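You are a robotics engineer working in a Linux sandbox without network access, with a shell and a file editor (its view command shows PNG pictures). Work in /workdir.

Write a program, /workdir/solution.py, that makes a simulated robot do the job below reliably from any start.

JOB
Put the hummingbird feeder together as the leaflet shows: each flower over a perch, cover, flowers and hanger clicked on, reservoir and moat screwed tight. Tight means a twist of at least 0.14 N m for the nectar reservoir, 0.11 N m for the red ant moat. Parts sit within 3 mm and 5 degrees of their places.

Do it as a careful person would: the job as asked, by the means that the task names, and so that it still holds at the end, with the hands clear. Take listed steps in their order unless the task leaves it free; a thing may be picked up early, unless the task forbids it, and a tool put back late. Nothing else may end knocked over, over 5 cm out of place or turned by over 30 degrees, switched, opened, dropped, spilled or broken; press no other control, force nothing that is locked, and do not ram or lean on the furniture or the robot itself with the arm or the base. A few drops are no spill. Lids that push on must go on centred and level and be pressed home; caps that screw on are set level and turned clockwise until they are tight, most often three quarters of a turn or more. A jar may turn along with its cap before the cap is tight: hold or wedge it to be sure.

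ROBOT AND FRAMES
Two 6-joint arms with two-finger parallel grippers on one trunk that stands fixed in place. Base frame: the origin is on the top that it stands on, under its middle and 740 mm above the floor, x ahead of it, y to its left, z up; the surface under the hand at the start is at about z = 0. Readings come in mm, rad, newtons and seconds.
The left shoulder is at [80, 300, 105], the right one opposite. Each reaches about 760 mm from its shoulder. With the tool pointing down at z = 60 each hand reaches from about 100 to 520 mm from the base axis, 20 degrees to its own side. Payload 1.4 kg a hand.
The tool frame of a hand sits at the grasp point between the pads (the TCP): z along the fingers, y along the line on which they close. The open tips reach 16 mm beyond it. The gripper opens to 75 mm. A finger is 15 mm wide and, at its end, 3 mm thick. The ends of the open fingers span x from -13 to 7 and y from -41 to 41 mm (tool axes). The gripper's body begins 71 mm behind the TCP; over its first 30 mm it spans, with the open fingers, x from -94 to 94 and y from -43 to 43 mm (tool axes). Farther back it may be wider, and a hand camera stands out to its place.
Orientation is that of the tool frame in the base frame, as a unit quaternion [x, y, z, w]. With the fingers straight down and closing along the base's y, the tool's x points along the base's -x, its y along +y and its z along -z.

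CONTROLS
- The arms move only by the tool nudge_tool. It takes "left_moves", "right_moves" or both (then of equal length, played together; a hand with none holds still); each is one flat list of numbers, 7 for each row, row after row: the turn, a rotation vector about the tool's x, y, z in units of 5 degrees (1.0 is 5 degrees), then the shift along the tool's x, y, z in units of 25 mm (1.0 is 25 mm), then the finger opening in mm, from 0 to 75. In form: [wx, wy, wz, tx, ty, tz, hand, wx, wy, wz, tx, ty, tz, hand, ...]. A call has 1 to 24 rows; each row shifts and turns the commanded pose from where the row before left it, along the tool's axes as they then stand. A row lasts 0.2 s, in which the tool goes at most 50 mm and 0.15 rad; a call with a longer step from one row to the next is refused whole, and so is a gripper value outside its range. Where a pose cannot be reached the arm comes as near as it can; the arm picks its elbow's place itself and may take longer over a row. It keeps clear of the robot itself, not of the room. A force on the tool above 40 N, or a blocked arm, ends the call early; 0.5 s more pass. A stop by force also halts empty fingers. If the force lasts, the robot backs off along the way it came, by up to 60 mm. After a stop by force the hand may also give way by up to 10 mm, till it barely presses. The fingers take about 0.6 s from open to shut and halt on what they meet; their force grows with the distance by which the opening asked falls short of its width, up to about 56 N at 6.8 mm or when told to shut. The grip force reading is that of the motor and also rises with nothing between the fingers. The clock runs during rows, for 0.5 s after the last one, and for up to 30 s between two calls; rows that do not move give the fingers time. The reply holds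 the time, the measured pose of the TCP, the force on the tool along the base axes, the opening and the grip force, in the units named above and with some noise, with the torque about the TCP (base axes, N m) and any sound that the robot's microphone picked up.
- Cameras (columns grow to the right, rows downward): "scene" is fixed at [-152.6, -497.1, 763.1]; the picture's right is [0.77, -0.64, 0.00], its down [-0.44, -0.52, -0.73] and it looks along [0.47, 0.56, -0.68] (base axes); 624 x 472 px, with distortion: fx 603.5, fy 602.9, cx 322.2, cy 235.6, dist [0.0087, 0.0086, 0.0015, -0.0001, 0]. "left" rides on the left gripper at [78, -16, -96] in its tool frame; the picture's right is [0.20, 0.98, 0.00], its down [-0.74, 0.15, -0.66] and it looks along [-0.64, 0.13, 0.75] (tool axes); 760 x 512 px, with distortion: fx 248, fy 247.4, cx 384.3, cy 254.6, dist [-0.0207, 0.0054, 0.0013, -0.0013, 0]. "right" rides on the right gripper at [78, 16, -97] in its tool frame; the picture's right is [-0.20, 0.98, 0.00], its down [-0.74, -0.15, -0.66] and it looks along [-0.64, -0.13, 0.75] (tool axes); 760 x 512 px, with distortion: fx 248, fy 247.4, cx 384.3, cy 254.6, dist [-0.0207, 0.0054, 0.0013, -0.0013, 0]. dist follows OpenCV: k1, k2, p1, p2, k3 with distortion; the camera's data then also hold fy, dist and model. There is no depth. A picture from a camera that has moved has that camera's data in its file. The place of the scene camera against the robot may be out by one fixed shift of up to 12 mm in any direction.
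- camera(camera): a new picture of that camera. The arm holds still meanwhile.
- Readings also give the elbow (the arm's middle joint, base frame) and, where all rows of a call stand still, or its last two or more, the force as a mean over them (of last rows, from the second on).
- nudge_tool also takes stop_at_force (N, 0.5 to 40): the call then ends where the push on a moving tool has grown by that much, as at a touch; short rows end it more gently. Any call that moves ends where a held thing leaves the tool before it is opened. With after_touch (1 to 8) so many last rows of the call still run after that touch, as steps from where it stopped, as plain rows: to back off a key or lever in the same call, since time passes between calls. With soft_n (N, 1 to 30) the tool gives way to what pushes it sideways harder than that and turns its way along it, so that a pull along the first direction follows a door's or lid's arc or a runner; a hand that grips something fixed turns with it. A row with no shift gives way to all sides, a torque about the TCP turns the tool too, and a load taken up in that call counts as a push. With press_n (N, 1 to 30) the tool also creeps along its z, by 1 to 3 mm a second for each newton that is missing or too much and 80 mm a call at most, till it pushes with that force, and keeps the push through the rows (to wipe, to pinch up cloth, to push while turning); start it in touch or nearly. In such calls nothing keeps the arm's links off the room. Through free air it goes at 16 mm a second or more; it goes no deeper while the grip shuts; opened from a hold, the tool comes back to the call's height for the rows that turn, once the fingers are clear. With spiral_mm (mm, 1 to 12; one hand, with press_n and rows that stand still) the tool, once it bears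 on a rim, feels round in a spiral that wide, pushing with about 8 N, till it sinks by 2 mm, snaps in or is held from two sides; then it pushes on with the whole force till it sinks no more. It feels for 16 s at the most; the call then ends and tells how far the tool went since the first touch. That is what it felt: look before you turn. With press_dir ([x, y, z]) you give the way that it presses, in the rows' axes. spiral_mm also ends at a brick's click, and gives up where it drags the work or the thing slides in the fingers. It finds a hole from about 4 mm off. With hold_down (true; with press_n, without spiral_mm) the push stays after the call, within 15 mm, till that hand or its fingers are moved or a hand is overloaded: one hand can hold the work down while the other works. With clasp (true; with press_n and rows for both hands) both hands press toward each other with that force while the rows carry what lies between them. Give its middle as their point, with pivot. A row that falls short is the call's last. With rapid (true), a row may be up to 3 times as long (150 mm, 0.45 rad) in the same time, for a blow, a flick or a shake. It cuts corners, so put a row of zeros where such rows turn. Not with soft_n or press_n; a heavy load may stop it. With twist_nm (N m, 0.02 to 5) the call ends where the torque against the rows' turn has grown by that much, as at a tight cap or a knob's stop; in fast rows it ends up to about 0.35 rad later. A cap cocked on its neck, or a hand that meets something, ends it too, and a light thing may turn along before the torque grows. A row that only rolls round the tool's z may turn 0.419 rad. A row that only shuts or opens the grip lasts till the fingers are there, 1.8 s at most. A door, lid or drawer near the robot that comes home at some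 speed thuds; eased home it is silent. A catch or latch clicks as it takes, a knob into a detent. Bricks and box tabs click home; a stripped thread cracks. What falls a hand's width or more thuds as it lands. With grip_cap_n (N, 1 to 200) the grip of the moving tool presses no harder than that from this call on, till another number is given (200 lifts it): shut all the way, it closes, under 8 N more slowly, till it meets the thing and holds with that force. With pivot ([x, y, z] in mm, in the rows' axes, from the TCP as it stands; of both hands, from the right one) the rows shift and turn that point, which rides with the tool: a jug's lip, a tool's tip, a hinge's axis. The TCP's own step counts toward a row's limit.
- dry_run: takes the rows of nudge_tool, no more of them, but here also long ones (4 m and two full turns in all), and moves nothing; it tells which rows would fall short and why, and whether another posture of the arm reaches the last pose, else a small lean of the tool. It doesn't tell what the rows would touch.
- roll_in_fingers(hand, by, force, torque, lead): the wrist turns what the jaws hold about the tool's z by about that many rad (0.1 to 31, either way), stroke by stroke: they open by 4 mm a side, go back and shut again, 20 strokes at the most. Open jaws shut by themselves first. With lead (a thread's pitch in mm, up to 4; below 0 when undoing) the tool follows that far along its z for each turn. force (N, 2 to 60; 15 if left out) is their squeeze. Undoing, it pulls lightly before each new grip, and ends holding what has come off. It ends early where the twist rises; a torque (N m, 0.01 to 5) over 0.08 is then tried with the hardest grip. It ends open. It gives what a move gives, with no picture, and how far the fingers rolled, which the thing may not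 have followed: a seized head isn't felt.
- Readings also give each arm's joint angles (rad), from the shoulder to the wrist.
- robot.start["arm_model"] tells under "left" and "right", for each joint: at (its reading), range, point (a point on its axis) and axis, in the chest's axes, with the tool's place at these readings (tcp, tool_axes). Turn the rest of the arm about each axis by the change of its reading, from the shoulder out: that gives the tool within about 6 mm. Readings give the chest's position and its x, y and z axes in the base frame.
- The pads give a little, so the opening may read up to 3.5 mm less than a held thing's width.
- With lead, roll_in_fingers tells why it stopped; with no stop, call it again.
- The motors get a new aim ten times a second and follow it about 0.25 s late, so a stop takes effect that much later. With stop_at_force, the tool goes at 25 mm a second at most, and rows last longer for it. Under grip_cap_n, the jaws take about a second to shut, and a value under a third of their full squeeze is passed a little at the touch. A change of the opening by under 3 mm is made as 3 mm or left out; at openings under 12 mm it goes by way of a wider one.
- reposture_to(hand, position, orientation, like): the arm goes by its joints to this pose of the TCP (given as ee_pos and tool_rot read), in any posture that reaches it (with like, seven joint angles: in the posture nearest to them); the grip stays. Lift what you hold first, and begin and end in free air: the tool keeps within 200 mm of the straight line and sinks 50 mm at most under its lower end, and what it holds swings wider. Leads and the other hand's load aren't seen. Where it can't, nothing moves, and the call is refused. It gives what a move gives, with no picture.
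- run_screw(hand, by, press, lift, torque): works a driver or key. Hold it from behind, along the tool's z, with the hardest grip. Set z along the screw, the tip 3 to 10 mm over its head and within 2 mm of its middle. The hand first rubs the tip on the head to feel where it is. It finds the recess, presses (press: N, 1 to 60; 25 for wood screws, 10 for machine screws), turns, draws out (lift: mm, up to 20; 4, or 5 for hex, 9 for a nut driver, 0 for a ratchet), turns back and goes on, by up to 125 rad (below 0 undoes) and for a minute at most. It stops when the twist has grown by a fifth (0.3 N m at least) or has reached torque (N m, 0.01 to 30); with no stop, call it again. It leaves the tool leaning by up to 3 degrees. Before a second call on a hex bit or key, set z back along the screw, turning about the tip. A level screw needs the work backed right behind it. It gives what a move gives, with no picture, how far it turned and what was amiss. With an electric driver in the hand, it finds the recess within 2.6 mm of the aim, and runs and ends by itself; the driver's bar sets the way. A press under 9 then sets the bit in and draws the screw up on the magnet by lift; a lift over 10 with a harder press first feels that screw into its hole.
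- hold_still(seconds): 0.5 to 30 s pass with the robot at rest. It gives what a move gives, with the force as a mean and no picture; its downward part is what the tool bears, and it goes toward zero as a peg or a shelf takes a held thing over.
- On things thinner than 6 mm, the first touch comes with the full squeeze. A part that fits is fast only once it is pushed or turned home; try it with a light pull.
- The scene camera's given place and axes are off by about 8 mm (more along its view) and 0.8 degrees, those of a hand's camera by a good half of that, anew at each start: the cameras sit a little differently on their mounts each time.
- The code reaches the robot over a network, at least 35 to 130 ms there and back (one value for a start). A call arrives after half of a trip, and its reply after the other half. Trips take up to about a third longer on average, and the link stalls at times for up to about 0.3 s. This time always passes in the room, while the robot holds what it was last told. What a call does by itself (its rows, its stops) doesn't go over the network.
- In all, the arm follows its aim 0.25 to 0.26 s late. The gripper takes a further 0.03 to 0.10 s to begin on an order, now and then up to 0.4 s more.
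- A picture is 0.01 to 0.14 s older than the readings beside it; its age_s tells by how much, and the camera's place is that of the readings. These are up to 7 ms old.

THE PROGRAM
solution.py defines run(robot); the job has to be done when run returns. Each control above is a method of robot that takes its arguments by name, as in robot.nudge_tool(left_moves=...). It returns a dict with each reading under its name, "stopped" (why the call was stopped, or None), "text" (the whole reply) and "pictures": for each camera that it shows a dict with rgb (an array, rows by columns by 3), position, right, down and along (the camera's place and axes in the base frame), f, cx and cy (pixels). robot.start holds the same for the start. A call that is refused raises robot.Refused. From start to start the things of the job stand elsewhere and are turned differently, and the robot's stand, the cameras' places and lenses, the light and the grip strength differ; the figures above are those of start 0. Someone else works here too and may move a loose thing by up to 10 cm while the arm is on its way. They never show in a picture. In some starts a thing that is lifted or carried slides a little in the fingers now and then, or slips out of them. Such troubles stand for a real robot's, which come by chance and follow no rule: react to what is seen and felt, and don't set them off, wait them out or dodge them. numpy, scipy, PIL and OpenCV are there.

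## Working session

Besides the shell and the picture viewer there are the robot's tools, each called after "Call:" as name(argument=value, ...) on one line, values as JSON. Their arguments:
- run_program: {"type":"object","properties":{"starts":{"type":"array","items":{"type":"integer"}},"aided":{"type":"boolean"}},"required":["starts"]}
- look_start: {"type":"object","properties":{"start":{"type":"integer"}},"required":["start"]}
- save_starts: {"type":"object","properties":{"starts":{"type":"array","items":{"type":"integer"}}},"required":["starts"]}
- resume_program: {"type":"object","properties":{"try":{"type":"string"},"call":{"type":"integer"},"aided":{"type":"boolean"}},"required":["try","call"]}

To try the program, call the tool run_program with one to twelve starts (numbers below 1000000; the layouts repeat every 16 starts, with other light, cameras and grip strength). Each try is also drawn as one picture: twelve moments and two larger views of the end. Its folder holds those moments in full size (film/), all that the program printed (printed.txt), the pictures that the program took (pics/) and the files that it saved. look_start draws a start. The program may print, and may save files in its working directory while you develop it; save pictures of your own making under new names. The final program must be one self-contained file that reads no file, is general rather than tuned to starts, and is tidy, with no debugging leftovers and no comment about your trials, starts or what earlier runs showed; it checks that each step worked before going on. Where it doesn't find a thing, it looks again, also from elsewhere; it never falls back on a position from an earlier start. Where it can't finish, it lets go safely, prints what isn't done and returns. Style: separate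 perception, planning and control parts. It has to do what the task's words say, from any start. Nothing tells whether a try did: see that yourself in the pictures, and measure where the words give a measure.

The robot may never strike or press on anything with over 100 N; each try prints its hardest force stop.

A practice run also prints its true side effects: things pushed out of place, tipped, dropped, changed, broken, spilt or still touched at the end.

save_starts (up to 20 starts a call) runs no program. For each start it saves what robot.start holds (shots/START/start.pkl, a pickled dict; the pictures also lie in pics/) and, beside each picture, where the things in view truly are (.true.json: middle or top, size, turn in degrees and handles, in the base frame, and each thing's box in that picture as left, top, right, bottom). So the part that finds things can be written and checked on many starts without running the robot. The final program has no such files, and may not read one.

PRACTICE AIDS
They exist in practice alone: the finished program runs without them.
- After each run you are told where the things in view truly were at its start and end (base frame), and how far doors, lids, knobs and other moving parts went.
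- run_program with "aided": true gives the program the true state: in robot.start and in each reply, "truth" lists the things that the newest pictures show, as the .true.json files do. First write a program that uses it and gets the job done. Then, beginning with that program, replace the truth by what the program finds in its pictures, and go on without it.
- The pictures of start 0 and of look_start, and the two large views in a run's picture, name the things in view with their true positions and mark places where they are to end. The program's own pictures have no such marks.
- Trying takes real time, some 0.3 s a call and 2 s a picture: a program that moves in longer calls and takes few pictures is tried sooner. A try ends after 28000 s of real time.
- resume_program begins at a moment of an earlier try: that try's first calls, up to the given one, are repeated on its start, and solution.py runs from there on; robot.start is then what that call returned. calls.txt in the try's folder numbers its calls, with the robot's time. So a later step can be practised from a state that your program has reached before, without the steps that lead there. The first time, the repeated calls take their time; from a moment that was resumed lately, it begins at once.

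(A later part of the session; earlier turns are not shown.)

```bash
cd /workdir; cat src/65_grasps.py
```

```text
# ======================================================================================
# Planning: grasps, regrasps and the work spot
# ======================================================================================

BEARINGS = np.arange(24) * 15 * DEG
FEEDER_RADIUS = 122


@dataclass(frozen=True, eq=False)
class Grip:
    """A way to hold a part: by a round stretch of it, from any bearing and at various pitches."""
    kind: Kind
    height: float        # where on the part's axis the pads close
    point: tuple         # the same point in the tool frame
    width: float
    opening: float
    force: float
    pitches: tuple       # degrees between the tool and the part's axis
    rolls: tuple = (0,)  # degrees about the tool's z
    cost: float = 0
    slant: float = 0     # how far the hand draws back for each millimetre that it lifts
    lean: float = 0      # for a stretch that is round about another axis: degrees between the two

    @cached_property
    def grasps(self):
        """Tool poses in the part's frame, by bearing and attitude."""
        pitch, roll = lattice(self.pitches, self.rolls).T * DEG
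        return (raised(spin(self.lean * DEG, X), self.height) @ tool_down(BEARINGS[:, None], pitch) @ spin(roll)
                @ shift(-np.array(self.point)))

    @lru_cache(maxsize=None)
    def penalties(self, side):
        """The cost of each grasp; infinite if the hand would touch the part elsewhere, or miss it."""
        def gaps(opening):
            hand = hand_spheres(side, round(opening))
            points = apply(self.grasps.reshape(-1, 4, 4), hand[:, :3])
            return self.kind.shape.gaps(points, hand[:, 3], 3).min(1).reshape(self.grasps.shape[:2])
        usable = (np.minimum(gaps(self.opening), gaps(self.width + 7)) > 1.2) & (gaps(self.width) < 0.5)
        return np.where(usable, self.cost, np.inf)

    def lifted(self, tools, lift):
        return raised(shift(-self.slant * lift * tools[..., :3, Z] * [1, 1, 0]) @ tools, lift)


def with_makeshifts(usual, *changes):
    """The usual grip on a part, and variants of it for a part that lies awkwardly."""
    return (usual, *[replace(usual, **{"cost": 1, **change}) for change in changes])


FROM_ABOVE = (-30, -20, -10, 0, 10, 20, 28, 36, 43, 49)
GRIPS = {grips[0].kind: grips for grips in (
    with_makeshifts(Grip(BASIN, 15.2, (0, 0, 8), 10, 32, 45, FROM_ABOVE)),
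    with_makeshifts(Grip(BAFFLE, 13.5, (0, 0, 8), 21, 40, 35, FROM_ABOVE)),
    with_makeshifts(Grip(COVER, 23, (0, 0, 8), 37.6, 58, 45, FROM_ABOVE)),
    with_makeshifts(Grip(PERCH, 13, (0, 0, 8), 15.6, 32, 30, FROM_ABOVE)),
    with_makeshifts(Grip(FLOWER, 18, (0, 0, 8), 26.7, 42, 40, FROM_ABOVE)),
    with_makeshifts(Grip(RESERVOIR, 92, (0, 0, 1), 58, 75, 25, (50, 58, 66, 74, 82, 90, 105, 120, 135)),
                    dict(pitches=(-60, -75, -90, -105, -120)),
                    dict(pitches=(-90, 66, 90, 120), height=62, point=(0, 0, 5)),
                    dict(pitches=(-90, 66, 90, 120), height=110, point=(0, 0, 5)),
                    dict(pitches=(-115, -90, 90, 115, 140), height=6.5, point=(1, 0, 11), width=27.7, opening=48,
                         force=50, cost=3)),
    with_makeshifts(Grip(MOAT, 13, (0, 0, 7), 49, 68, 25, FROM_ABOVE)),
    with_makeshifts(Grip(HANGER, 12.5, (0, 0, 10), 16.8, 34, 25, (60, 68, 76, 84, 92, 104)),
                    dict(pitches=(-68, -92, -104, 104, 116), height=13, point=(3, 0, 13)),
                    dict(pitches=(-56, -68, -80), point=(-6, 0, 11)),
                    dict(pitches=(-130, -115, -100, -85, 100, 115, 130, 140, 150), height=1.5, point=(-2, 0, 10),
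                         width=29, opening=46, cost=1.5),
                    dict(pitches=(90,), rolls=(-90, 90), height=31, point=(0, 0, 14.5), width=62, opening=75,
                         cost=2.5)))}


def far_grip(kind, height, cost=2, **changes):
    """A grip with the fingertips and a hand that is nearly flat."""
    usual = dict(point=(4.5, 0, 14), pitches=(50, 53, 56, 59, 62, 65), rolls=(-34, -18, 0, 18, 34), slant=0.7)
    return replace(GRIPS[kind][0], height=height, cost=cost, **{**usual, **changes})


# Further grips for a part that lies far away.
FAR_GRIPS = (
    far_grip(BAFFLE, 14.5), far_grip(COVER, 25.5), far_grip(PERCH, 16),
    far_grip(FLOWER, 18, 1, point=(3, 0, 12), rolls=(0,)), far_grip(FLOWER, 18.5),
    far_grip(FLOWER, 19.5, 3, point=(5.5, 0, 17.5)),
    far_grip(MOAT, 20, 1, point=(3, 0, 12), rolls=(0,)), far_grip(MOAT, 35, width=7.7, opening=24),
    far_grip(RESERVOIR, 75, point=(0, 0, 8), pitches=(25, 35, 45, 135, 145, 155), rolls=(-30, 0, 30)),
    *[far_grip(HANGER, 45.9, 3, point=(3, 13.9 * side, 14), width=4.5, opening=17, lean=lean, rolls=(0,),
               pitches=(20, 28, 36, 43, 50, 56)) for side in (-1, 1) for lean in (-90, 90)])
# The grips for screwing or pressing a part that stands on the feeder.
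TOP_GRIPS = {grip.kind: grip for grip in (
    *[GRIPS[kind][0] for kind in (BAFFLE, COVER, PERCH, FLOWER)],
    Grip(RESERVOIR, 108, (0, 0, 2), 58, 75, 22, (5, 10, 15, 20, 25, 30)),
    Grip(MOAT, 14, (0, 0, 6), 49, 75, 22, (20, 24, 28, 32, 36, 42)),
    Grip(HANGER, 14.5, (0, 0, 8), 16.8, 38, 35, (20, 24, 28, 32, 36, 42)))}


def equivalents(pose, period):
    """The pose with all the turns about its own z that look the same."""
    return pose[..., None, :, :] @ spin(BEARINGS[::max(1, round(period / BEARINGS[1]))])


def nearest_equivalent(pose, like, period):
    turn = heading(inverse(pose) @ like)
    return pose @ spin(np.round(turn / period) * period if period else turn)


def resting(kind, pose):
    """The pose, moved up or down until the part touches the table."""
    return raised(pose, -apply(pose, kind.shape.vertices)[:, Z].min())


def is_loose(body):
    """Whether it is a part that lies about and may be put elsewhere."""
    return body.kind in PARTS and body.kind is not BASIN and not body.parent


def table_gaps(side, tools, opening):
    """By how much the hand at each pose stays above the table, beyond a margin."""
    hand = hand_spheres(side, round(opening))
    return (tools[..., Z, :] @ np.c_[hand[:, :3], np.ones(len(hand))].T - 1.12 * hand[:, 3] - 1.4).min(-1)


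def off_table(side, tools, opening):
    """The tool poses, raised by a few millimetres where the hand would touch the table."""
    return raised(tools, (0.01 - table_gaps(side, tools, opening)).clip(0, 7))


class Bench:
    """Rates tool poses for one arm; lower is better, and infinite is impossible."""
    BLOCKED = 7

    def __init__(self, world, side, body, fixed=()):
        self.room = Room(world, side, without=[body, *world.carried_by(body)], other_parked=True)
        self.loose = np.array([is_loose(thing) and thing not in fixed for thing in self.room.things], bool)

    def costs(self, tools, grip, lift, allowed=True, collisions=True):
        """Cost of having the open hand at each pose and `lift` above it."""
        result, opening = np.full(tools.shape[:-2], np.inf), grip.opening
        usable = allowed & (tools[..., Z, Z] < 0.1)
        usable[usable] = table_gaps(self.room.side, tools[usable], opening) > 0
        q, spare = self.room.reach(np.stack([tools[usable], grip.lifted(tools[usable], lift)]))
        reached = spare.min(0) > 0
        usable[usable], q, spare = reached, q[:, reached], spare.min(0)[reached]
        tilts = np.arccos(-tools[usable][:, Z, Z].clip(-1, 1))
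        costs = 0.8 * ramp(-spare, -0.3, 0) ** 2 + 0.6 * tilts ** 2 + 2 * tools[usable][:, Z, Y] ** 2
        costs += 0.5 * ramp(-q[0, :, ELBOW], -1, -0.6)
        if collisions and len(costs):
            low, high = (self.room.clearance(angles, opening) for angles in q)
            gaps, robot = np.minimum(low.things, high.things), np.minimum(low.robot, high.robot)
            blocked = np.where(self.loose, self.BLOCKED, np.inf)
            costs += np.where(gaps > 2, 1.2 * ramp(-gaps, -14, -2) ** 2, blocked).sum(1)
            costs += np.where(robot > 2, ramp(-robot, -25, -2) ** 2, np.inf) + high.overhang / 20
        result[usable] = costs
        return result

    def blockers(self, tool, grip, lift):
        q = self.room.reach(np.stack([tool, grip.lifted(tool, lift)]))[0]
        gaps = self.room.clearance(q, grip.opening).things.min(0)
        return [thing for thing, gap in zip(self.room.things, gaps) if gap <= 2]


def is_clear(world, side, body, tool, opening):
    """Whether the hand can be at a tool pose without touching anything but the part."""
    room = Room(world, side, without=[body, *world.carried_by(body)], other_parked=True)
    q, spare = room.reach(tool[None])
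    return spare[0] > -room.JOINT_MARGIN and room.clearance(q, opening).things.min(initial=ROOMY) > 0.3


def crowding(world, body, pose, margin):
    """The things on the table that would be too near to a part at that pose."""
    points = apply(pose, body.kind.shape.samples(5))
    return [thing for thing in world.bodies if thing is not body and not thing.parent and thing is not world.feeder
            and thing.kind.shape.gaps(apply(inverse(thing.world), points), 0, margin).min() < margin]


def free_table(world, body, keep_clear):
    """A function that tells how far places on the table are from all that a part has to keep clear of."""
    cell, origin = 5, np.array([-100, -700])
    places = lattice(np.arange(170), np.arange(281)) * cell + origin
    free = world.floor.beyond(places) < 15
    bases = [(arm.base.world[:3, 3], 105) for arm in world.arms.values()]
    for centre, radius in [(np.zeros(3), 125), *bases, *keep_clear]:
        free &= norm(places - centre[:2]) > radius - 15
    free = np.pad(free.reshape(170, 281)[1:-1, 1:-1], 1)

    def cells(points):
        return tuple(np.moveaxis(np.round((points[..., :2] - origin) / cell).astype(int).clip(0, [169, 280]), -1, 0))
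    for thing in world.bodies:
        if thing is not body and not isinstance(thing.parent, ArmModel):
            free[cells(apply(thing.world, thing.kind.shape.samples(4)))] = False
    distances = cell * cv2.distanceTransform(np.uint8(free), cv2.DIST_L2, 5)
    return lambda points: distances[cells(points)]


def free_poses(world, body, keep_clear, count):
    """Poses in which a part can be laid down, at up to so many spots that lie well apart."""
    kind, spots = body.kind, lattice(np.arange(90, 540, 20), np.arange(-560, 561, 20))
    rests = np.array([spin(yaw) @ rest for rest in kind.rests
                      for yaw in np.arange(0, max(kind.period_at(rest), 1e-3), 30 * DEG)])
    outlines = apply(rests, kind.shape.samples(kind.shape.radius // 4))[..., :2]
    gaps = free_table(world, body, keep_clear)(spots[:, None, None] + outlines).min(2).clip(max=ROOMY)
    reaches = np.array([norm(spots - arm.base.world[:2, 3]) for arm in world.arms.values()])
    values = (np.where(gaps > 16, gaps / ROOMY, 0).mean(1) - ramp(reaches.min(0), 330, 520)
              - ramp(-reaches.min(0), -200, -120) - 0.5 * ramp(reaches.max(0), 450, 600))
    values[gaps.max(1) <= 16], poses = -np.inf, []
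    while len(poses) < count and np.isfinite(values.max()):
        best = values.argmax()
        poses.append(shift(spots[best]) @ rests[gaps[best] > 16])
        values[norm(spots - spots[best]) < 55] = -np.inf
    return np.concatenate(poses + [rests[:0]])


@dataclass
class Goals:
    """Where a part is to go."""
    poses: np.ndarray
    costs: np.ndarray = 0.0
    lift: float = 35               # the height from which it is lowered there
    steepness: float = np.pi       # the most that the tool may lean there
    keep_clear: tuple = ()         # circles (centre, radius) in which it is not put down on the way


@dataclass
class Move:
    """A tool pose at which to take a part or to let it go."""
    side: str
    tool: np.ndarray
    grip: Grip
    lift: float = 35
    cost: float = 0
    blockers: tuple = ()
    goal: int = None

    @property
    def hover(self):
        return self.grip.lifted(self.tool, self.lift)


class Router:
    """Finds the hands, grasps and stopovers on the table by which a part gets to one of its goals."""
    STOPOVER = 1.6

    def __init__(self, world, body, goals, fixed=()):
        self.world, self.body, self.goals, self.grips = world, body, goals, GRIPS[body.kind]
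        if not body.parent and not within_reach(body.middle, 520):
            self.grips += tuple(grip for grip in FAR_GRIPS if grip.kind is body.kind)
        self.benches = {side: Bench(world, side, body, fixed) for side in SIDES}
        self.crowds = [crowding(world, body, pose, 8) for pose in goals.poses]
        self.goal_costs = goals.costs + np.array([
            sum(Bench.BLOCKED if is_loose(thing) and thing not in fixed else np.inf for thing in crowd)
            for crowd in self.crowds])
        self.checked = set()

    def grasp_costs(self, poses, lift, steepness=np.pi, collisions=True):
        """Costs by pose, hand, bearing and attitude, the attitudes of all grips in a row."""
        def costs(side, grip):
            tools, penalties = poses[:, None, None] @ grip.grasps, grip.penalties(side)
            allowed = (penalties < np.inf) & (tools[..., Z, Z] <= -np.cos(steepness))
            return self.benches[side].costs(tools, grip, lift, allowed, collisions) + penalties
        return np.stack([np.concatenate([costs(side, grip) for grip in self.grips], -1) for side in SIDES], 1)

    def pooled(self, costs):
        """Gives each grasp the least cost of those that hold the part in a way that looks the same."""
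        step = max(1, round(self.body.kind.period / BEARINGS[1]))
        turns = costs.reshape(*costs.shape[:-2], len(BEARINGS) // step, step, costs.shape[-1])
        return np.repeat(turns.min(-3, keepdims=True), turns.shape[-3], -3).reshape(costs.shape)

    @cached_property
    def finishing(self):
        """Costs by goal, hand, bearing and attitude of setting the part in its place."""
        costs = self.grasp_costs(self.goals.poses, self.goals.lift, self.goals.steepness)
        return self.pooled(costs) + self.goal_costs[:, None, None, None]

    @cached_property
    def stopovers(self):
        return free_poses(self.world, self.body, self.goals.keep_clear, 14)

    @cached_property
    def handling(self):
        """Costs of the grasps at the stopovers. Collisions are looked into only where it matters."""
        return self.pooled(self.grasp_costs(self.stopovers, Move.lift, collisions=False))

    def onward(self):
        """For each stopover, the cost of getting on from there."""
        holding = self.finishing.min(0)
        for _ in range(3):
            lying = (self.handling + holding).min((1, 2, 3)) + self.STOPOVER
            holding = np.minimum(holding, (self.handling + lying[:, None, None, None]).min(0))
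        return lying

    def best_stopover(self, arrival, limit):
        """The stopover with the least cost of arriving (a function) and getting on, if that is under a limit."""
        while limit > self.STOPOVER + 0.6 and len(self.stopovers):
            totals = arrival() + self.onward()
            best = totals.argmin()
            if totals[best] >= limit:
                break
            if best in self.checked:
                return best, totals[best]
            self.checked.add(best)
            self.handling[best] = self.pooled(self.grasp_costs(self.stopovers[best][None], Move.lift))[0]
        return None, limit

    def pick(self, shunned=()):
        """The move with which to take the part where it lies, or None. Shunned moves didn't work."""
        pose, sides, usual = self.body.world, list(SIDES), self.grips[0]
        grips = [grip for grip in self.grips for _ in grip.grasps[0]]
        tools = pose @ np.concatenate([grip.grasps for grip in self.grips], 1)
        tips = apply(pose, usual.height * UP)[Z] + usual.point[Z] - 16
        lift = np.clip(apply(pose, self.body.kind.shape.vertices)[:, Z].max() + 18 - tips, 32, 60)
        taking = self.grasp_costs(pose[None], lift)[0]
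        for move in shunned:
            differences = (tools - move.tool)[..., :3, :]
            similar = (norm(norm(differences[..., :3])) < 0.6) & (norm(differences[..., 3]) < 30)
            taking[sides.index(move.side)] += 1.5 * similar
        direct = taking + self.finishing
        stopover, cost = self.best_stopover(lambda: (taking + self.handling).min((1, 2, 3)), direct.min())
        if not np.isfinite(cost):
            return None
        totals = direct if stopover is None else (taking + self.handling[stopover])[None]
        _, hand, bearing, attitude = np.unravel_index(totals.argmin(), totals.shape)
        side, tool, grip = sides[hand], tools[bearing, attitude], grips[attitude]
        blockers = self.benches[side].blockers(tool, grip, lift)
        if stopover is None:
            blockers += self.finish(side, inverse(pose) @ tool, grip).blockers
        return Move(side, tool, grip, lift, cost, blockers)

    def holding(self, poses, side, grasp, grip):
        """Tool poses that hold the part at each of the poses, in all the turns that look the same."""
        return off_table(side, equivalents(poses, self.body.kind.period) @ grasp, grip.opening)

    def finish(self, side, grasp, grip):
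        """The best way to set the part on a goal with the grasp that it has."""
        bench, tools, lift = self.benches[side], self.holding(self.goals.poses, side, grasp, grip), self.goals.lift
        costs = bench.costs(tools, grip, lift, tools[..., Z, Z] <= -np.cos(self.goals.steepness + 4 * DEG))
        costs += self.goal_costs[:, None]
        best = np.unravel_index(costs.argmin(), costs.shape)
        blockers = bench.blockers(tools[best], grip, lift) + self.crowds[best[0]] if costs[best] < np.inf else []
        return Move(side, tools[best], grip, lift, costs[best], blockers, best[0])

    def place(self):
        """Where to bring the part that is in a hand: to a goal, or else to a stopover. None if nowhere."""
        side, grasp, grip = self.body.parent.side, inverse(self.body.pose), self.body.grip
        direct = self.finish(side, grasp, grip)
        if not direct.blockers and direct.cost < self.STOPOVER + 2:
            return direct
        tools = self.holding(self.stopovers, side, grasp, grip)
        costs = self.benches[side].costs(tools, grip, Move.lift)
        costs[costs > Bench.BLOCKED] = np.inf
        limit = np.inf if direct.blockers else direct.cost
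        stopover, cost = self.best_stopover(lambda: costs.min(1), limit)
        if stopover is None and limit < np.inf:
            return direct
        if not np.isfinite(costs).any():
            return None
        stopover = costs.min(1).argmin() if stopover is None else stopover
        return Move(side, tools[stopover, costs[stopover].argmin()], grip, cost=cost)


def top_grasp_costs(world, kind, poses, body=None):
    """Tool poses for screwing or pressing a part at poses on the feeder, and their costs, for each hand."""
    grip, result = TOP_GRIPS[kind], {}
    for side in SIDES:
        tools = poses[..., None, None, :, :] @ grip.grasps
        bench = Bench(world, side, body or world.of_kind(kind)[0], fixed=world.bodies)
        allowed = (grip.penalties(side) == 0) & (tools[..., Z, Z] < -np.cos(43 * DEG))
        result[side] = tools, bench.costs(tools, grip, 6, allowed)
    return result


def press_costs(world, kind, poses):
    """For each pose, the cost of the best grasp for pressing a part home there."""
    return np.min([costs.min((-2, -1)) for _, costs in top_grasp_costs(world, kind, poses).values()], 0)


def plan_press(world, body):
    """The hand and the tool pose with which to press a part home, or None."""
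    options = [(costs.min(), side, tools[np.unravel_index(costs.argmin(), costs.shape)])
               for side, (tools, costs) in top_grasp_costs(world, body.kind, body.world, body).items()]
    cost, side, tool = min(options, key=lambda option: option[0])
    return Move(side, tool, TOP_GRIPS[body.kind]) if np.isfinite(cost) else None


def plan_stroke(world, body):
    """The hand and the tool pose from which a part can be turned farthest clockwise (or None), and how far."""
    best, most = (None, 0), -np.inf
    for side, (tools, costs) in top_grasp_costs(world, body.kind, body.world, body).items():
        for first, pitch in np.argwhere(costs < 3):
            run = costs[(first - np.arange(10)) % len(BEARINGS), pitch]
            count = int(np.cumprod(run < 3).sum())
            value = count - 1 - 3 * run[:count].mean()
            if count > 2 and value > most:
                best, most = (Move(side, tools[first, pitch], TOP_GRIPS[body.kind]), (count - 1) * BEARINGS[1]), value
    return best


def choose_site(world, basin):
    """A pose for the basin where both arms work well and few things have to be put aside."""
    places = lattice(np.arange(225, 380, 5), np.arange(-130, 131, 5), [12])
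    costs = ((places[:, X] - 285) / 45) ** 2 + (places[:, Y] / 65) ** 2
    for body in world.bodies:
        if body.root is not basin:
            gaps = body.kind.shape.gaps(apply(inverse(body.world), places), 0, 200)
            if body.kind in PARTS:
                costs += 0.7 * ramp(-gaps, -110, -100) + 0.4 * ramp(-gaps, -145, -110)
            else:
                costs += (ramp(-gaps, -FEEDER_RADIUS - (60 if body.kind is LEAFLET else 35), -FEEDER_RADIUS) * 4) ** 2
    return shift(places[costs.argmin(), :2]) @ spin(QUARTER / 2)
```

```bash
cd /workdir; cat src/20_shapes.py; cat dev/harness.py; cat dev/lg.sh; cat dev/post.py | head -80
```

```text
# ======================================================================================
# Models: the parts and the other things on the table
# ======================================================================================

QUARTER = np.pi / 2
PEG_RADIUS, SPIGOT_RADIUS = 84.0, 48.8


@dataclass(frozen=True, eq=False)
class Kind:
    """A kind of thing. Its z axis points up in the finished feeder, from its foot."""
    name: str
    count: int
    shape: Shape
    colours: tuple  # from the foot up, changing at the heights in `bands`
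    period: float   # the turn about z that leaves it looking the same; 0 if it is round
    tilts: tuple    # turns about x at which it rests on a table, the usual one first
    bands: tuple = ()

    def colour_at(self, points):
        return np.array(self.colours)[np.searchsorted(self.bands, points[:, Z])]

    @cached_property
    def rests(self):
        """Its poses on the table, with its middle over the origin."""
        poses = [spin(tilt * DEG, X) @ shift(-self.shape.middle) for tilt in self.tilts]
        return [raised(pose, -apply(pose, self.shape.vertices)[:, Z].min()) for pose in poses]

    def period_at(self, rest):
        """The turn about the vertical that leaves it looking the same in that resting pose."""
        return self.period if abs(rest[Z, Z]) > 0.999 else 2 * np.pi


def fourfold(*pieces):
    return [placed(spin(k * QUARTER), piece) for k in range(4) for piece in pieces]


def basin_shape():
    return Shape([lathe([(67.5, 0), (67.6, 25.5), (64, 25.5), (63.8, 4)], 64), lathe([(5, 4), (5, 19.2)], 16)]
                 + fourfold(box((65, 92.5), (-8.7, 8.7), (0, 3.5)),
                            box((PEG_RADIUS - 3.4, PEG_RADIUS + 3.4), (-3.4, 3.4), (3.5, 20.2))))


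def baffle_shape():
    return Shape([lathe([(38.2, 0), (38.2, 1.7), (11, 1.7), (11, 17.3), (5.3, 17.3), (5.3, 1)], 40)])


def cover_shape():
    spigot = lathe([(3.7, 10.6), (3.7, 20.4), (3, 21.6), (1.7, 21.6), (1.7, 21.7)], 12)
    return Shape([lathe([(70.7, 0), (71.4, 10.6), (18.9, 10.6), (18.9, 28.7), (14.2, 28.7), (14.2, 1)], 64)]
                 + fourfold(placed(shift([SPIGOT_RADIUS]), spigot)))


def perch_shape():
    wall = circle(24)
    hole = 3.7 * wall / abs(wall).max(1)[:, None]
    bar = lathe([(1.4, -21.4), (2.45, -20.3), (2.8, -18.8), (2.8, 18.8), (2.45, 20.3), (1.4, 21.4)], 12)
    return Shape([loft([level(7.95 * wall, 0), level(7.95 * wall, 19), level(hole, 19), level(hole, 1)]),
                  placed(raised(spin(QUARTER, Y), 3.6), lathe([(3, 6), (3, 31.7)], 12)),
                  placed(shift([31.7, 0, 3.1]) @ spin(QUARTER, X), bar)], grain=1)


def flower_shape():
    return Shape([lathe([(8.9, 0), (8.9, 14.3), (13.45, 14.3), (13.65, 21.8), (3.8, 21.8), (3.8, 21.9)], 24)], grain=1)


def reservoir_shape():
    return Shape([lathe([(13.85, 0), (13.85, 17), (18, 17.5), (18.2, 21.5), (28.85, 45.9), (28.85, 121.2),
                         (24.5, 127.7), (18.8, 132.9), (18.8, 134.5), (3.5, 134.7), (3.5, 147.9)], 32)])


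def moat_shape():
    return Shape([lathe([(24.5, 0), (24.6, 26.1), (21.4, 26.1), (21.4, 4.4), (9.2, 4.4), (9.2, 28), (3.85, 28),
                         (3.85, 39.1)], 32)])


def hanger_shape():
    arc = np.linspace(-0.72, 3.57, 18)
    hook = np.vstack([[0, 19], [0, 25.7], [0.8, 28.5], np.c_[13.9 * np.cos(arc), 45.9 + 13.9 * np.sin(arc)]])
    return Shape([lathe([(14.6, 0), (14.6, 2.9), (8.55, 2.9), (8.55, 18.2), (6.75, 19.9)], 24), wire(hook, 2.25)],
                 grain=1)


def leaflet_shape():
    return Shape([placed(spin(LEAFLET_LEAN, Y), box((0, 3), (-210, 210), (1.5, LEAFLET_LENGTH))),
                  box((4, 193), (-210, 210), (0, 2))], grain=6)


LEAFLET_LEAN, LEAFLET_LENGTH = 30 * DEG, 306
RED, PINK, YELLOW, GREEN, WHITE, BLACK, TAN, CREAM = range(8)

BASIN = Kind("basin", 1, basin_shape(), (RED,), QUARTER, (0,))
BAFFLE = Kind("baffle", 1, baffle_shape(), (WHITE,), 0, (0,))
COVER = Kind("cover", 1, cover_shape(), (RED,), QUARTER, (0,))
PERCH = Kind("perch", 4, perch_shape(), (GREEN,), 2 * np.pi, (0,))
FLOWER = Kind("flower", 4, flower_shape(), (YELLOW,), 0, (0,))
RESERVOIR = Kind("reservoir", 1, reservoir_shape(), (RED, PINK, RED), 0, (90,), bands=(18.5, 132.5))
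MOAT = Kind("moat", 1, moat_shape(), (RED,), 0, (0,))
HANGER = Kind("hanger", 1, hanger_shape(), (BLACK,), 2 * np.pi, (101, -101))
BLOCK = Kind("drying block", 1, Shape([box((-40, 40), (-40, 40), (0, 6.9)),
                                       lathe([(30, 6.9), (30, 26), (14.8, 26), (14.8, 6.9)], 32)]),
             (TAN,), QUARTER, (0,))
LEAFLET = Kind("leaflet", 1, leaflet_shape(), (CREAM,), 2 * np.pi, (0,))

PARTS = (BASIN, BAFFLE, COVER, PERCH, FLOWER, RESERVOIR, MOAT, HANGER)
SMALL_THINGS = PARTS + (BLOCK,)
"""dev wrapper: tape, log, checkpoints, resume"""
import sys,os,shutil,pickle,time,glob,traceback,json,collections,io
os.environ['OMP_NUM_THREADS']='1'
sys.path[:0]=['/workdir/build','/workdir/dev']
import core
from core import *
Body.presses=Body.attempts=0
np.set_printoptions(suppress=True,precision=1,linewidth=200)
NAMES={'feeder basin':BASIN,'white baffle ring':BAFFLE,'green perch':PERCH,'feeder cover':COVER,'yellow flower port':FLOWER,'nectar reservoir':RESERVOIR,'red ant moat':MOAT,'hanger':HANGER,'drying block':BLOCK,'leaflet':LEAFLET}
KINDS={k.name:k for k in NAMES.values()}
class P(pickle.Pickler):
    def persistent_id(s,o):
        if isinstance(o,Kind): return ('kind',o.name)
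        if isinstance(o,Step): return ('step',o.kind.name)
        if isinstance(o,Proxy): return ('robot',0)
class U(pickle.Unpickler):
    robot=None
    def persistent_load(s,p): return KINDS[p[1]] if p[0]=='kind' else next(t for t in STEPS if t.kind.name==p[1]) if p[0]=='step' else s.robot
def load_job(path,robot):
    u=U(open(path,'rb'));u.robot=robot;return u.load()
class Proxy:
    def __init__(s,robot,n=0,record=True):
        s.r=robot;s.Refused=robot.Refused;s.n=n;s.truth={};s.start=s.keep(robot.start,True);s.clock=robot.start.get('clock',0);s.pics=0
        s.f=open('tape.pkl','wb') if record else None;s.put('start',{},s.start)
    def keep(s,d,pics):
        d={k:d[k] for k in d.keys() if k!='pictures' or pics}
        if pics: d['pictures']={c:dict(p) for c,p in dict(d['pictures']).items()}
        s.last=d
        return d
    def put(s,name,kw,d):
        if s.f: pickle.dump((name,kw,d,s.n),s.f);s.f.flush()
    def __getattr__(s,name):
        def call(**kw):
            d=s.keep(getattr(s.r,name)(**kw),name=='camera');s.n+=1;s.clock=d.get('clock',s.clock);s.put(name,kw,d);s.pics+=name=='camera'
            if name=='nudge_tool':
                side='left' if 'left_moves' in kw else 'right';rows=np.reshape(kw[side+'_moves'],(-1,7))
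                log(f"  . {side[0]} {len(rows)}r F{np.array(d[side+'_wrist_force'])} Tz{d[side+'_wrist_torque'][2]:.2f} w{d[side+'_grip_width']:.1f} z{d[side+'_ee_pos'][2]:.1f}"+(f" STOP {d['stopped']}" if d['stopped'] else '')+(f" HEARD {d['heard']}" if d.get('heard') else ''))
            return d
        return call
G=dict(log=None,proxy=None,depth=0,hook=None)
def log(text):
    G['log'].write(f"{G['proxy'].n:4d} {G['proxy'].clock:6.0f} "+' '*G['depth']+text+'\n');G['log'].flush()
def short(a):
    if isinstance(a,Body): return f'{a.kind.name}@{a.middle.round()}'
    if isinstance(a,Step): return a.kind.name
    if isinstance(a,Kind): return a.name
    if isinstance(a,Move): return f'[{a.side} tilt{np.arccos(-a.tool[2,2])/DEG:.0f} at{a.tool[:3,3].round()} c{a.cost:.1f} b{[b.kind.name for b in a.blockers]} g{a.goal}]'
    if isinstance(a,(str,bool,int)): return str(a)
    if isinstance(a,(float,np.floating,np.bool_)): return f'{a:.2f}'
    return ''
def report(w,truth):
    out=[];T=[(NAMES.get(t['name']),t) for t in truth or []]
    def err(b):
        c=[(norm(np.array(t['centre'])-b.middle),i) for i,(k,t) in enumerate(T) if k is b.kind]
        return b.middle-T[min(c)[1]][1]['centre'] if c and min(c)[0]<60 else None
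    ref=err(w.feeder) if w.feeder in w.bodies else None
    for b in w.bodies:
        tag=('H' if isinstance(b.parent,ArmModel) else 'F' if b.parent or b is w.feeder else '')
        if not(b.seen or b.absent or tag=='H' or b.unsettled or not b.confirmed): continue
        e=err(b);s=b.kind.name[:3]+tag+('' if b.seen else '!' if b.absent else '-')+('' if b.confirmed else '?')+('~' if b.unsettled else '')
        if e is not None and b.kind is not LEAFLET:
            if tag and ref is not None and b is not w.feeder:
                if tag=='H' or b.unsettled: s+=str(e-ref).replace('  ',' ')
            else: s+=str(e).replace('  ',' ') if tag else f'{norm(e):.0f}'
        out.append(s)
    return ' '.join(out)
def instrument():
    def wrap_(cls,name,result=False):
        f=getattr(cls,name)
        def g(self,*a,**kw):
            if not result: log(f"{name}({' '.join(filter(None,map(short,a)))})")
            G['depth']+=1;t=time.process_time()
            try: r=f(self,*a,**kw)
            except Setback as e:
                if not getattr(e,'told',0): e.told=1;log(f'SETBACK {e}')
                raise
            finally: G['depth']-=1
            if result: log(f"{name}({' '.join(filter(None,map(short,a)))}) -> {short(r)} {time.process_time()-t:.1f}s")
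            return r
        setattr(cls,name,g)
    for cls,names in((Scout,'survey make_out search look_at_part'),(Handler,'let_go approach take set_down stow'),(Job,'put_on press press_again screw')):
        for n in names.split():
            if hasattr(cls,n): wrap_(cls,n)
    for cls,names in((Router,'pick place'),(Arm,'insert seek close travel'),(Job,'examine')):
        for n in names.split(): wrap_(cls,n,True)
    look=Rig.look;observe=World.observe
    def ob(w,picture):
        px=G['proxy']
        if px and px.f and px.n:
            os.makedirs('ws',exist_ok=True)
            with open(f'ws/{px.n}.pkl','wb') as f: P(f).dump(w)
        observe(w,picture)
    World.observe=ob
    def g(rig,cam):
        t=time.process_time();look(rig,cam);log(f"LOOK {cam} {time.process_time()-t:.1f}s "+report(rig.world,G['proxy'].last.get('truth')))
        if G['hook']: G['hook'](rig,cam)
    Rig.look=g
    persist=Job.persist
    def p(job,action,*a,**kw):
        def act(*a):
            n=G['proxy'].n
            if G['proxy'].f:
                os.makedirs('ck',exist_ok=True)
                with open(f"ck/{n}_{G['proxy'].clock:.1f}.pkl",'wb') as f: P(f).dump(job)
            log(f"== CK {action.__name__} {' '.join(map(short,a))}");return action(*a)
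        return persist(job,act,*a,**kw)
    Job.persist=p
def run(robot):
    t0=time.time();shutil.copy('/workdir/build/core.py','core_used.py');G['log']=open('log.txt','w');instrument()
    clock=robot.start['clock']
    if clock>0:
        c=json.load(open('/workdir/dev/resume.json'));path,=glob.glob(f"/workdir/runs/{c['try']}*/ck/{c['call']}_*.pkl")
        px=G['proxy']=Proxy(robot,c['call']);job=load_job(path,px);job.rig.reply=px.start
    else:
        px=G['proxy']=Proxy(robot);job=Job(px);log('START '+report(job.world,robot.start.get('truth')))
    limit=json.load(open('/workdir/dev/limit.json')) if os.path.exists('/workdir/dev/limit.json') else {}
    class Enough(BaseException): pass
    buf=io.StringIO();out=sys.stdout;count=[0]
    def pr(*a):
        text=' '.join(map(str,a));log('PRINT '+text);buf.write(f'[{px.n}] '+text.replace('Trying again: ','')+' ')
        count[0]+='Trying' in text
        if count[0]>=limit.get('setbacks',99): raise Enough
    core.print=pr
    adv=Job.advance;rounds=collections.Counter()
    def a(job,step):
        rounds[step]+=1
        if step.kind.name==limit.get('until') or rounds[step]>2*step.kind.count+6+(step.kind is PERCH)*5: raise Enough
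        return adv(job,step)
    Job.advance=a
    try:
        if limit.get('exp'): exec(open('/workdir/dev/'+limit['exp']).read(),dict(globals(),job=job,px=px,limit=limit))
        else: job.run()
    except Enough: buf.write('ENOUGH')
    except Exception: log(traceback.format_exc());buf.write(traceback.format_exc()[-500:])
    print(buf.getvalue()[-900:]);print(f'calls {px.n} pics {px.pics} clock {px.clock:.0f} real {time.time()-t0:.0f} cpu {time.process_time():.0f}')
#!/bin/bash
# lg.sh try from to : log without rows, loose things and travel lines
awk -v a=${2:-0} -v b=${3:-99999} '$1>=a && $1<=b' $( [ -d /workdir/runs/$1 ] && echo /workdir/runs/$1 || echo /workdir/runs/$1* )/log.txt | grep -v '^ *[0-9]* *[0-9]* *\. ' | grep -v 'travel() -> True\|approach(\|close() -> True\|let_go\|take(\|look_at_part\|place() ->' | sed -E 's/ (lea|dry|flo|per|res|moa|han|cov|baf|bas)[0-9]*( |$)/ /g; s/ (lea|dry|flo|per|res|moa|han|cov|baf|bas)[0-9]*( |$)/ /g; s/ (lea|dry|flo|per|res|moa|han|cov|baf|bas)[0-9]*( |$)/ /g; s/ [a-z]{3}F( |$)/ /g; s/ [a-z]{3}F( |$)/ /g; s/ [a-z]{3}F( |$)/ /g; s/ basF\[[^]]*\]//; s/ +/ /g; s/ [0-9.]+s( |$)/ /; s/^ ?([0-9]+) [0-9]+/\1/; s/\. / /g; s/\.\]/]/g; s/\[ /[/g' | cut -c1-170
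"""offline: replays a recorded try from a checkpoint with the current code's perception"""
import sys;sys.path[:0]=['/workdir/dev']
import harness as H
from harness import *
import tape
from sheet import sheet
def u8(rgb,g=1): return (255*(np.clip(rgb,0,255)/255)**g).astype(np.uint8)
def rundir(t): return glob.glob(f'/workdir/runs/{t}*')[0] if '_' not in t or not os.path.isdir(f'/workdir/runs/{t}') else f'/workdir/runs/{t}'
@lru_cache(maxsize=2)
def calls(t): return {e[3]:e for e in tape.read(rundir(t)+'/tape.pkl')}
class Stop(BaseException): pass
class Player:
    class Refused(Exception): pass
    def __init__(s,t,n,end): s.c=calls(t);s.n=n;s.end=end;s.start=s.c[min(s.c)][2] if n==min(s.c) else dict(s.c[n][2],pictures={})
    def shut(s,kw): return [(k,kw[k][-1]==0) for k in kw if k.endswith('moves')]
    def __getattr__(s,name):
        def call(**kw):
            if s.n>=s.end or s.n+1 not in s.c: raise Stop
            if name=='camera':
                while s.c[s.n+1][0]!='camera':
                    s.n+=1;s.last=s.c[s.n][2]
                    for side,m in s.job.world.arms.items(): m.move_to(read_joints(side,s.last));m.width=s.last[side+'_grip_width']
                    if s.n>=s.end or s.n+1 not in s.c: raise Stop
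                if s.c[s.n+1][1]!=kw: print('DIVERGED at',s.n);raise Stop
            elif s.c[s.n+1][0]!=name or (s.shut(kw)!=s.shut(s.c[s.n+1][1]) and 0):
                G['proxy'].n=s.n-1;return dict(s.last,heard=None)
            if name!='camera':
                k=s.n+1
                while k in s.c and s.c[k][0]==name and s.shut(kw)!=s.shut(s.c[k][1]): k+=1
                if k not in s.c or s.c[k][0]!=name: G['proxy'].n=s.n-1;return dict(s.last,heard=None)
                s.n=k-1
            s.n+=1;G['proxy'].n=s.n-1;e=s.c[s.n]
            if name!='camera': s.last=e[2]
            return e[2]
        return call
_ins=[]
def play(t,end,hook=None,verbose=False,first=None):
    """runs the job on the tape from the last checkpoint before `first or end` up to call `end`"""
    cks={int(os.path.basename(f).split('_')[0]):f for f in glob.glob(rundir(t)+'/ck/*.pkl')}
    n=max(k for k in cks if k<=(end-1 if first is None else first))
    G['log']=sys.stdout if verbose else open(os.devnull,'w');G['hook']=hook
    if not _ins: instrument();_ins.append(1)
    pl=Player(t,n,end);px=G['proxy']=Proxy(pl,n,record=False);pl.last=calls(t)[max(k for k in calls(t) if k<=n and calls(t)[k][0]!='camera')][2]
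    job=pl.job=load_job(cks[n],px) if n else Job(px);job.rig.reply=pl.last
    core.print=lambda *a:log('PRINT '+' '.join(map(str,a)))
    try: job.run()
    except Stop: pass
    return job
def pic(t,n): e=calls(t)[n];c=e[1]['camera'];return Picture(c,e[2]['pictures'][c])
def truth(t,n): return calls(t)[n][2].get('truth')
def draw(w,pic,scale=1):
    v=w.view(pic);im=u8(cv2.resize(pic.rgb,None,fx=scale,fy=scale,interpolation=cv2.INTER_CUBIC),.75)
    for i,(sh,pose) in enumerate(v.solids[:-4]):
        o=trace(pic,v.solids,i);b=v.bodies[i] if i<len(v.bodies) else None
        col=(255,255,0) if b is None else (0,255,255) if b.seen else (0,0,255) if b.confirmed else (255,0,255)
        for u in pic.pixels(apply(pose,o.points)): cv2.circle(im,tuple((((u+.5)*scale-.5)*16).astype(int).tolist()),9,col,-1,cv2.LINE_AA,4)
    return im
def closeup(w,pic,b,n=480,reach=2,marks=True,pad=.6):
    v=w.view(pic);solids,kinds,i=v.solids,v.kinds,v.bodies.index(b)
    sh,P=solids[i];u=pic.pixels(apply(P,sh.vertices)).clip(0,pic.size);c=(u.min(0)+u.max(0))/2;h=(u.max(0)-u.min(0)).max()*pad+3;k=n/2/h
    im=u8(cv2.warpAffine(pic.rgb,np.array([[k,0,n/2-k*c[0]],[0,k,n/2-k*c[1]]]),(n,n),flags=cv2.INTER_CUBIC))
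    o,con=visible_outline(v,solids,i,kinds)
    if len(o)>2 and marks:
        X_=apply(P,o.points);off,st=find_edges(pic,pic.pixels(X_),o.normals,con,reach);on=edge_equations(pic,P,o,con,reach)[2]
        for u,nn,f,s_,ok,out in zip(pic.pixels(X_),o.normals,off,st,on,con.any(1)):
            a=tuple((((u-c)*k+n/2)*16).astype(int).tolist());e=tuple((((u+nn*f-c)*k+n/2)*16).astype(int).tolist())
            col=((0,255,0) if out else (0,200,255)) if ok else (255,0,0) if s_>2 else (0,0,255)
            cv2.circle(im,a,16,col,-1,cv2.LINE_AA,4);cv2.line(im,a,e,col,1,cv2.LINE_AA,4)
    return np.ascontiguousarray(im[::-1,::-1]) if pic.camera!='scene' else im
def before(t,n): return load_job(f'{rundir(t)}/ws/{n}.pkl',None)
def after(t,n): w=before(t,n);w.observe(pic(t,n));return w
def focus(w,kind,cam): return max(w.of_kind(kind),key=lambda b:(isinstance(b.parent,ArmModel),b.unsettled,b.seen,-norm(b.middle-w.cameras[cam].world[:3,3])))
def shots(t,ns,kind,n=400,raw=False,pad=.6,state=after):
    ims=[]
    for k in ns:
        w=state(t,k);p=pic(t,k);b=focus(w,kind,p.camera)
        for m in ([False,True] if raw else [True]):
            im=closeup(w,p,b,n,marks=m,pad=pad);cv2.putText(im,str(k),(4,16),0,.5,(255,255,0));ims.append(im)
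    return ims
```

```bash
cd /workdir; awk '$1>=150 && $1<=172' runs/052_start18/log.txt | cut -c1-150; grep -n "def cover_turn" -A28 src/45_search.py; cat src/30_kinematics.py | sed -n 60,142p
```

```text
 150    333  LOOK left 0.3s lea bafF! covF perH[ 1.1 -0.1 -0.8]
 151    334     . l 3r F[-1.8  0.4  0. ] Tz0.01 w14.5 z47.8
 152    335     . l 3r F[-2.   1.2  0.5] Tz0.03 w14.5 z43.8
 153    337     . l 3r F[ 0.8 -0.1  1.4] Tz0.01 w14.5 z41.9
 154    338     . l 4r F[-2.6  0.7  0.7] Tz-0.01 w14.5 z39.2
 155    339     . l 4r F[3.2 1.7 9.1] Tz0.00 w14.5 z37.9
 155    339  insert(16.50) -> 13.46 0.0s
 156    341     . l 4r F[ 1.1 -0.1 -1. ] Tz-0.02 w14.5 z39.4
 157    360     . l 2r F[2.4 1.5 8.4] Tz-0.04 w14.5 z23.3
 157    360  seek() ->  0.0s
 157    360  press(perch perch@[360. 132.  13.])
 158    362     . l 7r F[ 1.2  2.1 13.2] Tz-0.04 w14.5 z22.4
 159    364     . l 7r F[-2.1  3.  15.7] Tz-0.03 w14.5 z21.5
 160    366     . l 7r F[-2.1  4.2 20.5] Tz0.02 w14.5 z20.9
 161    368     . l 7r F[ 0.5  3.  24. ] Tz-0.04 w14.5 z20.6
 162    369    . l 4r F[-2.   2.9  7.6] Tz0.00 w14.9 z23.2
 162    369  let_go(32)
 163    370     . l 3r F[-0.5  0.6  8.7] Tz-0.04 w31.7 z23.2
 164    373     . l 8r F[-0.7 -0.1 -1.5] Tz-0.01 w31.7 z63.4
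 165    373   LOOK left 0.3s lea bafF! covF perF~[-0.1 -0.1 -3.1]
 165    373 == CK a perch
 165    373 examine(perch perch@[363. 130.  18.]) -> True 0.0s
 165    373 press_again(perch perch@[363. 130.  18.])
 165    373  approach(perch@[363. 130.  18.] [left tilt0 at[353. 121.  29.] c0.0 b[] gNone])
 166    375      . l 7r F[ 1.1 -0.1 -1. ] Tz0.03 w31.7 z71.7
 166    375   travel() -> True 0.0s
 167    375   LOOK left 0.3s lea bafF! covF perF
 168    378     . l 6r F[-3.6  0.7 -0.7] Tz0.02 w31.7 z70.9
 169    380     . l 7r F[0.  0.2 1.4] Tz0.02 w31.7 z29.8
 170    381     . l 3r F[-1.6  1.3 -0.6] Tz0.00 w31.7 z31.1
 171    382     . l 3r F[ 2.7 -1.3 -0.7] Tz0.00 w31.7 z30.8
 172    384     . l 3r F[ 2.3 -0.7  0.4] Tz0.02 w14.5 z29.9
 172    384  close() -> True 0.0s
219:def cover_turn(view, pose):
220-    """The turn of the cover that puts its spigots on their dark holes, if these show clearly."""
221-    turns = np.arange(-45, 45) * DEG
222-    angles = turns[:, None, None] + np.arange(4)[:, None] * QUARTER + np.array([0, -0.15, 0.15])
223-    points = apply(pose @ spin(angles.reshape(len(turns), -1)), [SPIGOT_RADIUS, 0, 22])
224-    light = sample(view.picture.rgb[..., 0], view.pixels(points)).reshape(angles.shape)
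225-    shown = view.unhidden(raised(shift(points), 4)[..., :3, 3], view.free_depths([])).reshape(angles.shape).all(2)
226-    darkness = (np.log((light[..., 1:].min(2) + 10) / (light[..., 0] + 10)).clip(-0.1, 0.5) * shown).sum(1)
227-    best = darkness.argmax()
228-    rivals = darkness[abs(wrap(turns - turns[best], QUARTER)) > 12 * DEG]
229-    return turns[best] if darkness[best] > 2 * rivals.max().clip(0) + 0.25 else None
230-
231-
232-def colour_search(view, things, pivot, spread, free_depths, random):
233-    """The motion about a pivot that lays things (kind, pose) best on their colours.
234-
235-    The motion is drawn from twists with the given spread, in ever narrower rounds.
236-    """
237-    clouds = []
238-    for kind, pose in things:
239-        samples = kind.shape.samples(round(kind.shape.radius / 6, 1))
240-        samples = samples[random.permutation(len(samples))[:60]]
241-        clouds.append((apply(inverse(pivot) @ pose, samples), kind.colour_at(samples)))
242-    elite = np.zeros((1, 6))
243-    for narrowing in (1, 0.3, 0.1, 0.03):
244-        twists = elite[random.integers(len(elite), size=2500)] + random.normal(size=(2500, 6)) * spread * narrowing
245-        motions = shift(twists[:, 3:])
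246-        motions[:, :3, :3] = Rotation.from_rotvec(twists[:, :3]).as_matrix()
247-        scores = -0.01 * norm(twists / (spread + 1e-9)) ** 2


def gravity_torques(q):
    frames = link_frames(q)
    centres = np.einsum("lij,lj->li", frames[:6, :3, :3], LINK_CENTRES) + frames[:6, :3, 3]
    wrenches = np.c_[np.cross(UP, centres), np.tile(-UP, (6, 1))] * LINK_WEIGHTS[:, None]
    return np.triu(joint_twists(frames).T @ wrenches.T).sum(1) / 1000


def read_joints(side, reply):
    """Motor angles from a reply, sharpened with the finer reading of the tool's position."""
    angles, sign = reply[side + "_joint angles"], -SIDES[side]
    q = np.array([sign * angles[0], angles[1], angles[3], angles[4], sign * (angles[5] - np.pi / 2), sign * angles[6]])
    frames = nominal_base(side) @ link_frames(q)
    tip, twists = frames[6, :3, 3], joint_twists(frames)
    lever = twists[3:] + np.cross(twists[:3].T, tip).T
    return q + lever.T @ np.linalg.solve(lever @ lever.T + 1e5 * np.eye(3), reply[side + "_ee_pos"] - tip)


CAMERA_PLACE = np.array([78.2, -16.4, -96.4])
# Cross-sections of a finger from its root to its tip: z and x of its front and of its back,
# then how far its inner front, outer front and outer back edges lie outside the pad.
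FINGER_TIP = [(-12.1, 7, -13.7, -26.9, 0, 7.2, 6.7), (7.2, 7, 6.5, -12.8, 0, 3.8, 3.2), (15, 7, 16, -3.3, 0, 2.3, 2.3)]
FINGER_ROOTS = {
    -1: [(-62.3, -40, -63.2, -94, 4, 23.7, 24), (-61.9, 7, -58.2, -75, 4.8, 24.4, 24),
         (-54.2, 7, -54.3, -45, 2.6, 24.5, 22)],
    1: [(-73, 7, -70, -75, 4, 25, 24), (-65, 7, -58, -75, 4, 22.8, 24), (-48.3, 7, -53.3, -55.8, 2.6, 22.6, 22)]}


def mirror(sign):
    """The right hand is the left one mirrored along the tool's y."""
    return np.diag([1.0, sign, 1, 1])


@lru_cache(maxsize=64)
def hand_shapes(side, width):
    """The fingers and the gripper's body in the tool frame."""
    pad = width / 2
    fingers = [placed(mirror(sign * SIDES[side]), loft([
        [(xb, pad, zb), (xf, pad + inner, zf), (xf, pad + outer, zf), (xb, pad + back, zb)]
        for zf, xf, zb, xb, inner, outer, back in root + FINGER_TIP])) for sign, root in FINGER_ROOTS.items()]
    body = [box((-94, -5), (-46, 46), (-100, -71)), box((-25, 9), (pad - 34, pad + 27), (-85, -65))]
    return Shape(fingers), Shape([placed(mirror(SIDES[side]), piece) for piece in body])


def beads(start, end, count, radius):
    """A row of spheres, each as x, y, z and radius."""
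    return np.c_[np.linspace(start, end, count), np.full(count, radius)]


LINK_SPHERES = {
    0: np.vstack([beads((0, 0, -70), (0, 0, -35), 2, 42), beads((20, -12, 0), (20, 12, 0), 2, 42)]),
    1: np.vstack([beads((0, 0, 45), (0, 0, 220), 6, 36), beads((0, -14, 264), (0, 14, 264), 2, 44)]),
    2: np.vstack([beads((-30, 0, 20), (-60, 0, 55), 2, 46), beads((-60, 0, 95), (-60, 0, 215), 5, 35),
                  beads((-60, -12, 245), (-60, 12, 245), 2, 38)]),
    3: np.vstack([beads((-10, 0, 38), (0, 0, 74), 2, 38), beads((-58, 0, 74), (-30, 0, 74), 2, 39)]),
    5: beads((0, 0, 25), (0, 0, 55), 2, 35)}
POLE_SPHERES = np.vstack([beads((0, 0, 18), (0, 0, 18), 1, 50), beads((0, 0, 60), (0, 0, 60), 1, 36),
                          beads((-13, 0, 95), (-165, 0, 547), 14, 26), beads((-160, 0, 590), (-115, 0, 650), 2, 60)])
BASE_SPHERES = len(LINK_SPHERES[0])
UPPER_SPHERES = BASE_SPHERES + len(LINK_SPHERES[1])
FINGER_SPHERES = 66
PLATE = Shape([box((-36, 36), (-100, 100), (0, 4))])


@lru_cache(maxsize=256)
def hand_spheres(side, width):
    """Spheres that cover the hand in the tool frame: the fingers first, from their tips back."""
    finger = np.vstack([beads((-1, 1.3, 13.5), (4.5, 1.3, 13.5), 3, 2.4), beads((-8, 1.8, 7), (4.2, 1.8, 7), 4, 2.8),
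                        beads((-14, 2.4, 0), (3.6, 2.4, 0), 5, 3.4), beads((-19, 3.2, -7.5), (3, 3.2, -7.5), 5, 4.2),
                        beads((-24, 4.6, -16), (2, 4.6, -16), 4, 5.8), beads((-30, 7.2, -27), (0, 7.2, -27), 4, 8),
                        beads((-38, 10.5, -40), (-2, 10.5, -40), 3, 11), beads((-82, 13, -59), (-4, 13, -57), 5, 14)])
    finger[:, Y] += width / 2
    body = np.vstack([np.c_[lattice(np.linspace(-76, -12, 3), np.linspace(-28, 28, 3), [-86]), np.full(9, 21)],
                      beads((12, -8, -104), (58, -14, -104), 4, 9), beads((81, -16, -101), (81, -16, -101), 1, 16.5)])
    fingers = np.stack([finger, finger * [1, -1, 1, 1]], 1).reshape(-1, 4)
    return np.vstack([fingers, body * [1, SIDES[side], 1, 1]])


def link_spheres(frames):
    """Centres (..., n, 3) and radii of the spheres that cover the links."""
    return (np.concatenate([apply(frames[..., link, :, :], spheres[:, :3]) for link, spheres in LINK_SPHERES.items()], -2),
            np.concatenate([spheres[:, 3] for spheres in LINK_SPHERES.values()]))
```

```bash
cd /workdir; bash dev/lg.sh 052_start21 200 222; echo; bash dev/lg.sh 052_start23 615 660; echo; bash dev/lg.sh 052_start30 745 790
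```

```text
201 LOOK left perH[2.9 0.5 -0.1] 
208 LOOK left 
208 pick() -> [right tilt0 at[258 -201 21] c0.6 b[] gNone] 
211 LOOK right 
211 SETBACK the perch isn't where it was
211 PRINT Trying again: the perch isn't where it was.
211 == CK a perch
211 search()
213 LOOK right 
213 pick() -> [right tilt0 at[348 -238 21] c0.5 b[] gNone] 
215 LOOK right 
221 LOOK right perH[2.7 0.6 0 ]
221 put_on(perch perch@[360 -239 40] [right tilt0 at[226 51 27] c0.4 b[] g0])

617 LOOK left floF
627 LOOK left moaF~[0.1 -0 -0.7] 
629 LOOK left moaF~[0 -0 -0.7] 
629 == CK a moat
629 examine(moat moat@[286 37 189]) -> True 
629 == CK a moat
629 == CK a hanger
629 pick() -> [right tilt17 at[453 2 22] c2.8 b[] gNone] 
633 LOOK right 
633 make_out(hanger@[447 18 9])
635 LOOK right perF
637 LOOK right 
639 LOOK left 
639 SETBACK the hanger didn't show plainly
639 PRINT Trying again: the hanger didn't show plainly.
639 == CK a hanger
639 pick() -> [left tilt33 at[450 11 18] c3.9 b[] gNone] 
642 LOOK left 
649 LOOK left hanH[-0.2 -0.3 -0.4]
649 put_on(hanger hanger@[449 15 50] [left tilt69 at[288 45 223] c1.7 b[] g18])
652 LOOK left hanH[0.2 -0.6 -0.8] 
654 LOOK right hanH[0.5 -0.4 -1 ] 
656 LOOK left hanH[0.5 -0.4 -0.9] 
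657 LOOK right hanH[0.5 -0.4 -1 ] 

746 insert(10.00) -> 9.22 
748 seek() -> 
752 LOOK right hanF~[1.1 -1.1 -2.3] 
752 == CK a hanger
752 examine(hanger hanger@[306 17 229]) -> True 
752 press_again(hanger hanger@[306 17 229])
756 LOOK right covF 
760 press(hanger hanger@[305 18 230])
768 LOOK right hanF~[-5.3 -4.5 -1.3] 
768 == CK a hanger
768 examine(hanger hanger@[304 18 228]) -> True 
768 == CK a hanger
768 == CK review 
768 make_out(perch@[219 -32 15])
770 LOOK right perF~[-0.3 0.2 -0.3] perF-~[-0.5 -0.3 -0.3] perF~[-0.3 0.7 -0.6] perF~[0.2 0.3 -1.2]
770 examine(perch perch@[219 -32 14]) -> True 
770 == CK review 
770 make_out(perch@[388 65 14])
770 travel() -> False 
770 travel() -> False 
770 travel() -> False 
773 LOOK left perF~[-0.5 -0.3 -1.2] perF~[1.1 1 -1 ] perF~[0.2 0.4 -1.2]
773 examine(perch perch@[388 65 14]) -> True 
773 == CK review 
773 examine(perch perch@[351 -68 14]) -> True 
773 press_again(perch perch@[351 -68 14])
774 travel() -> False 
774 SETBACK the right arm has no clear path
774 PRINT Trying again: the right arm has no clear path.
774 == CK review 
774 press_again(perch perch@[351 -68 14])
777 LOOK right floF perF-~[0.2 0.3 -1.1]
783 press(perch perch@[353 -68 14])
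```

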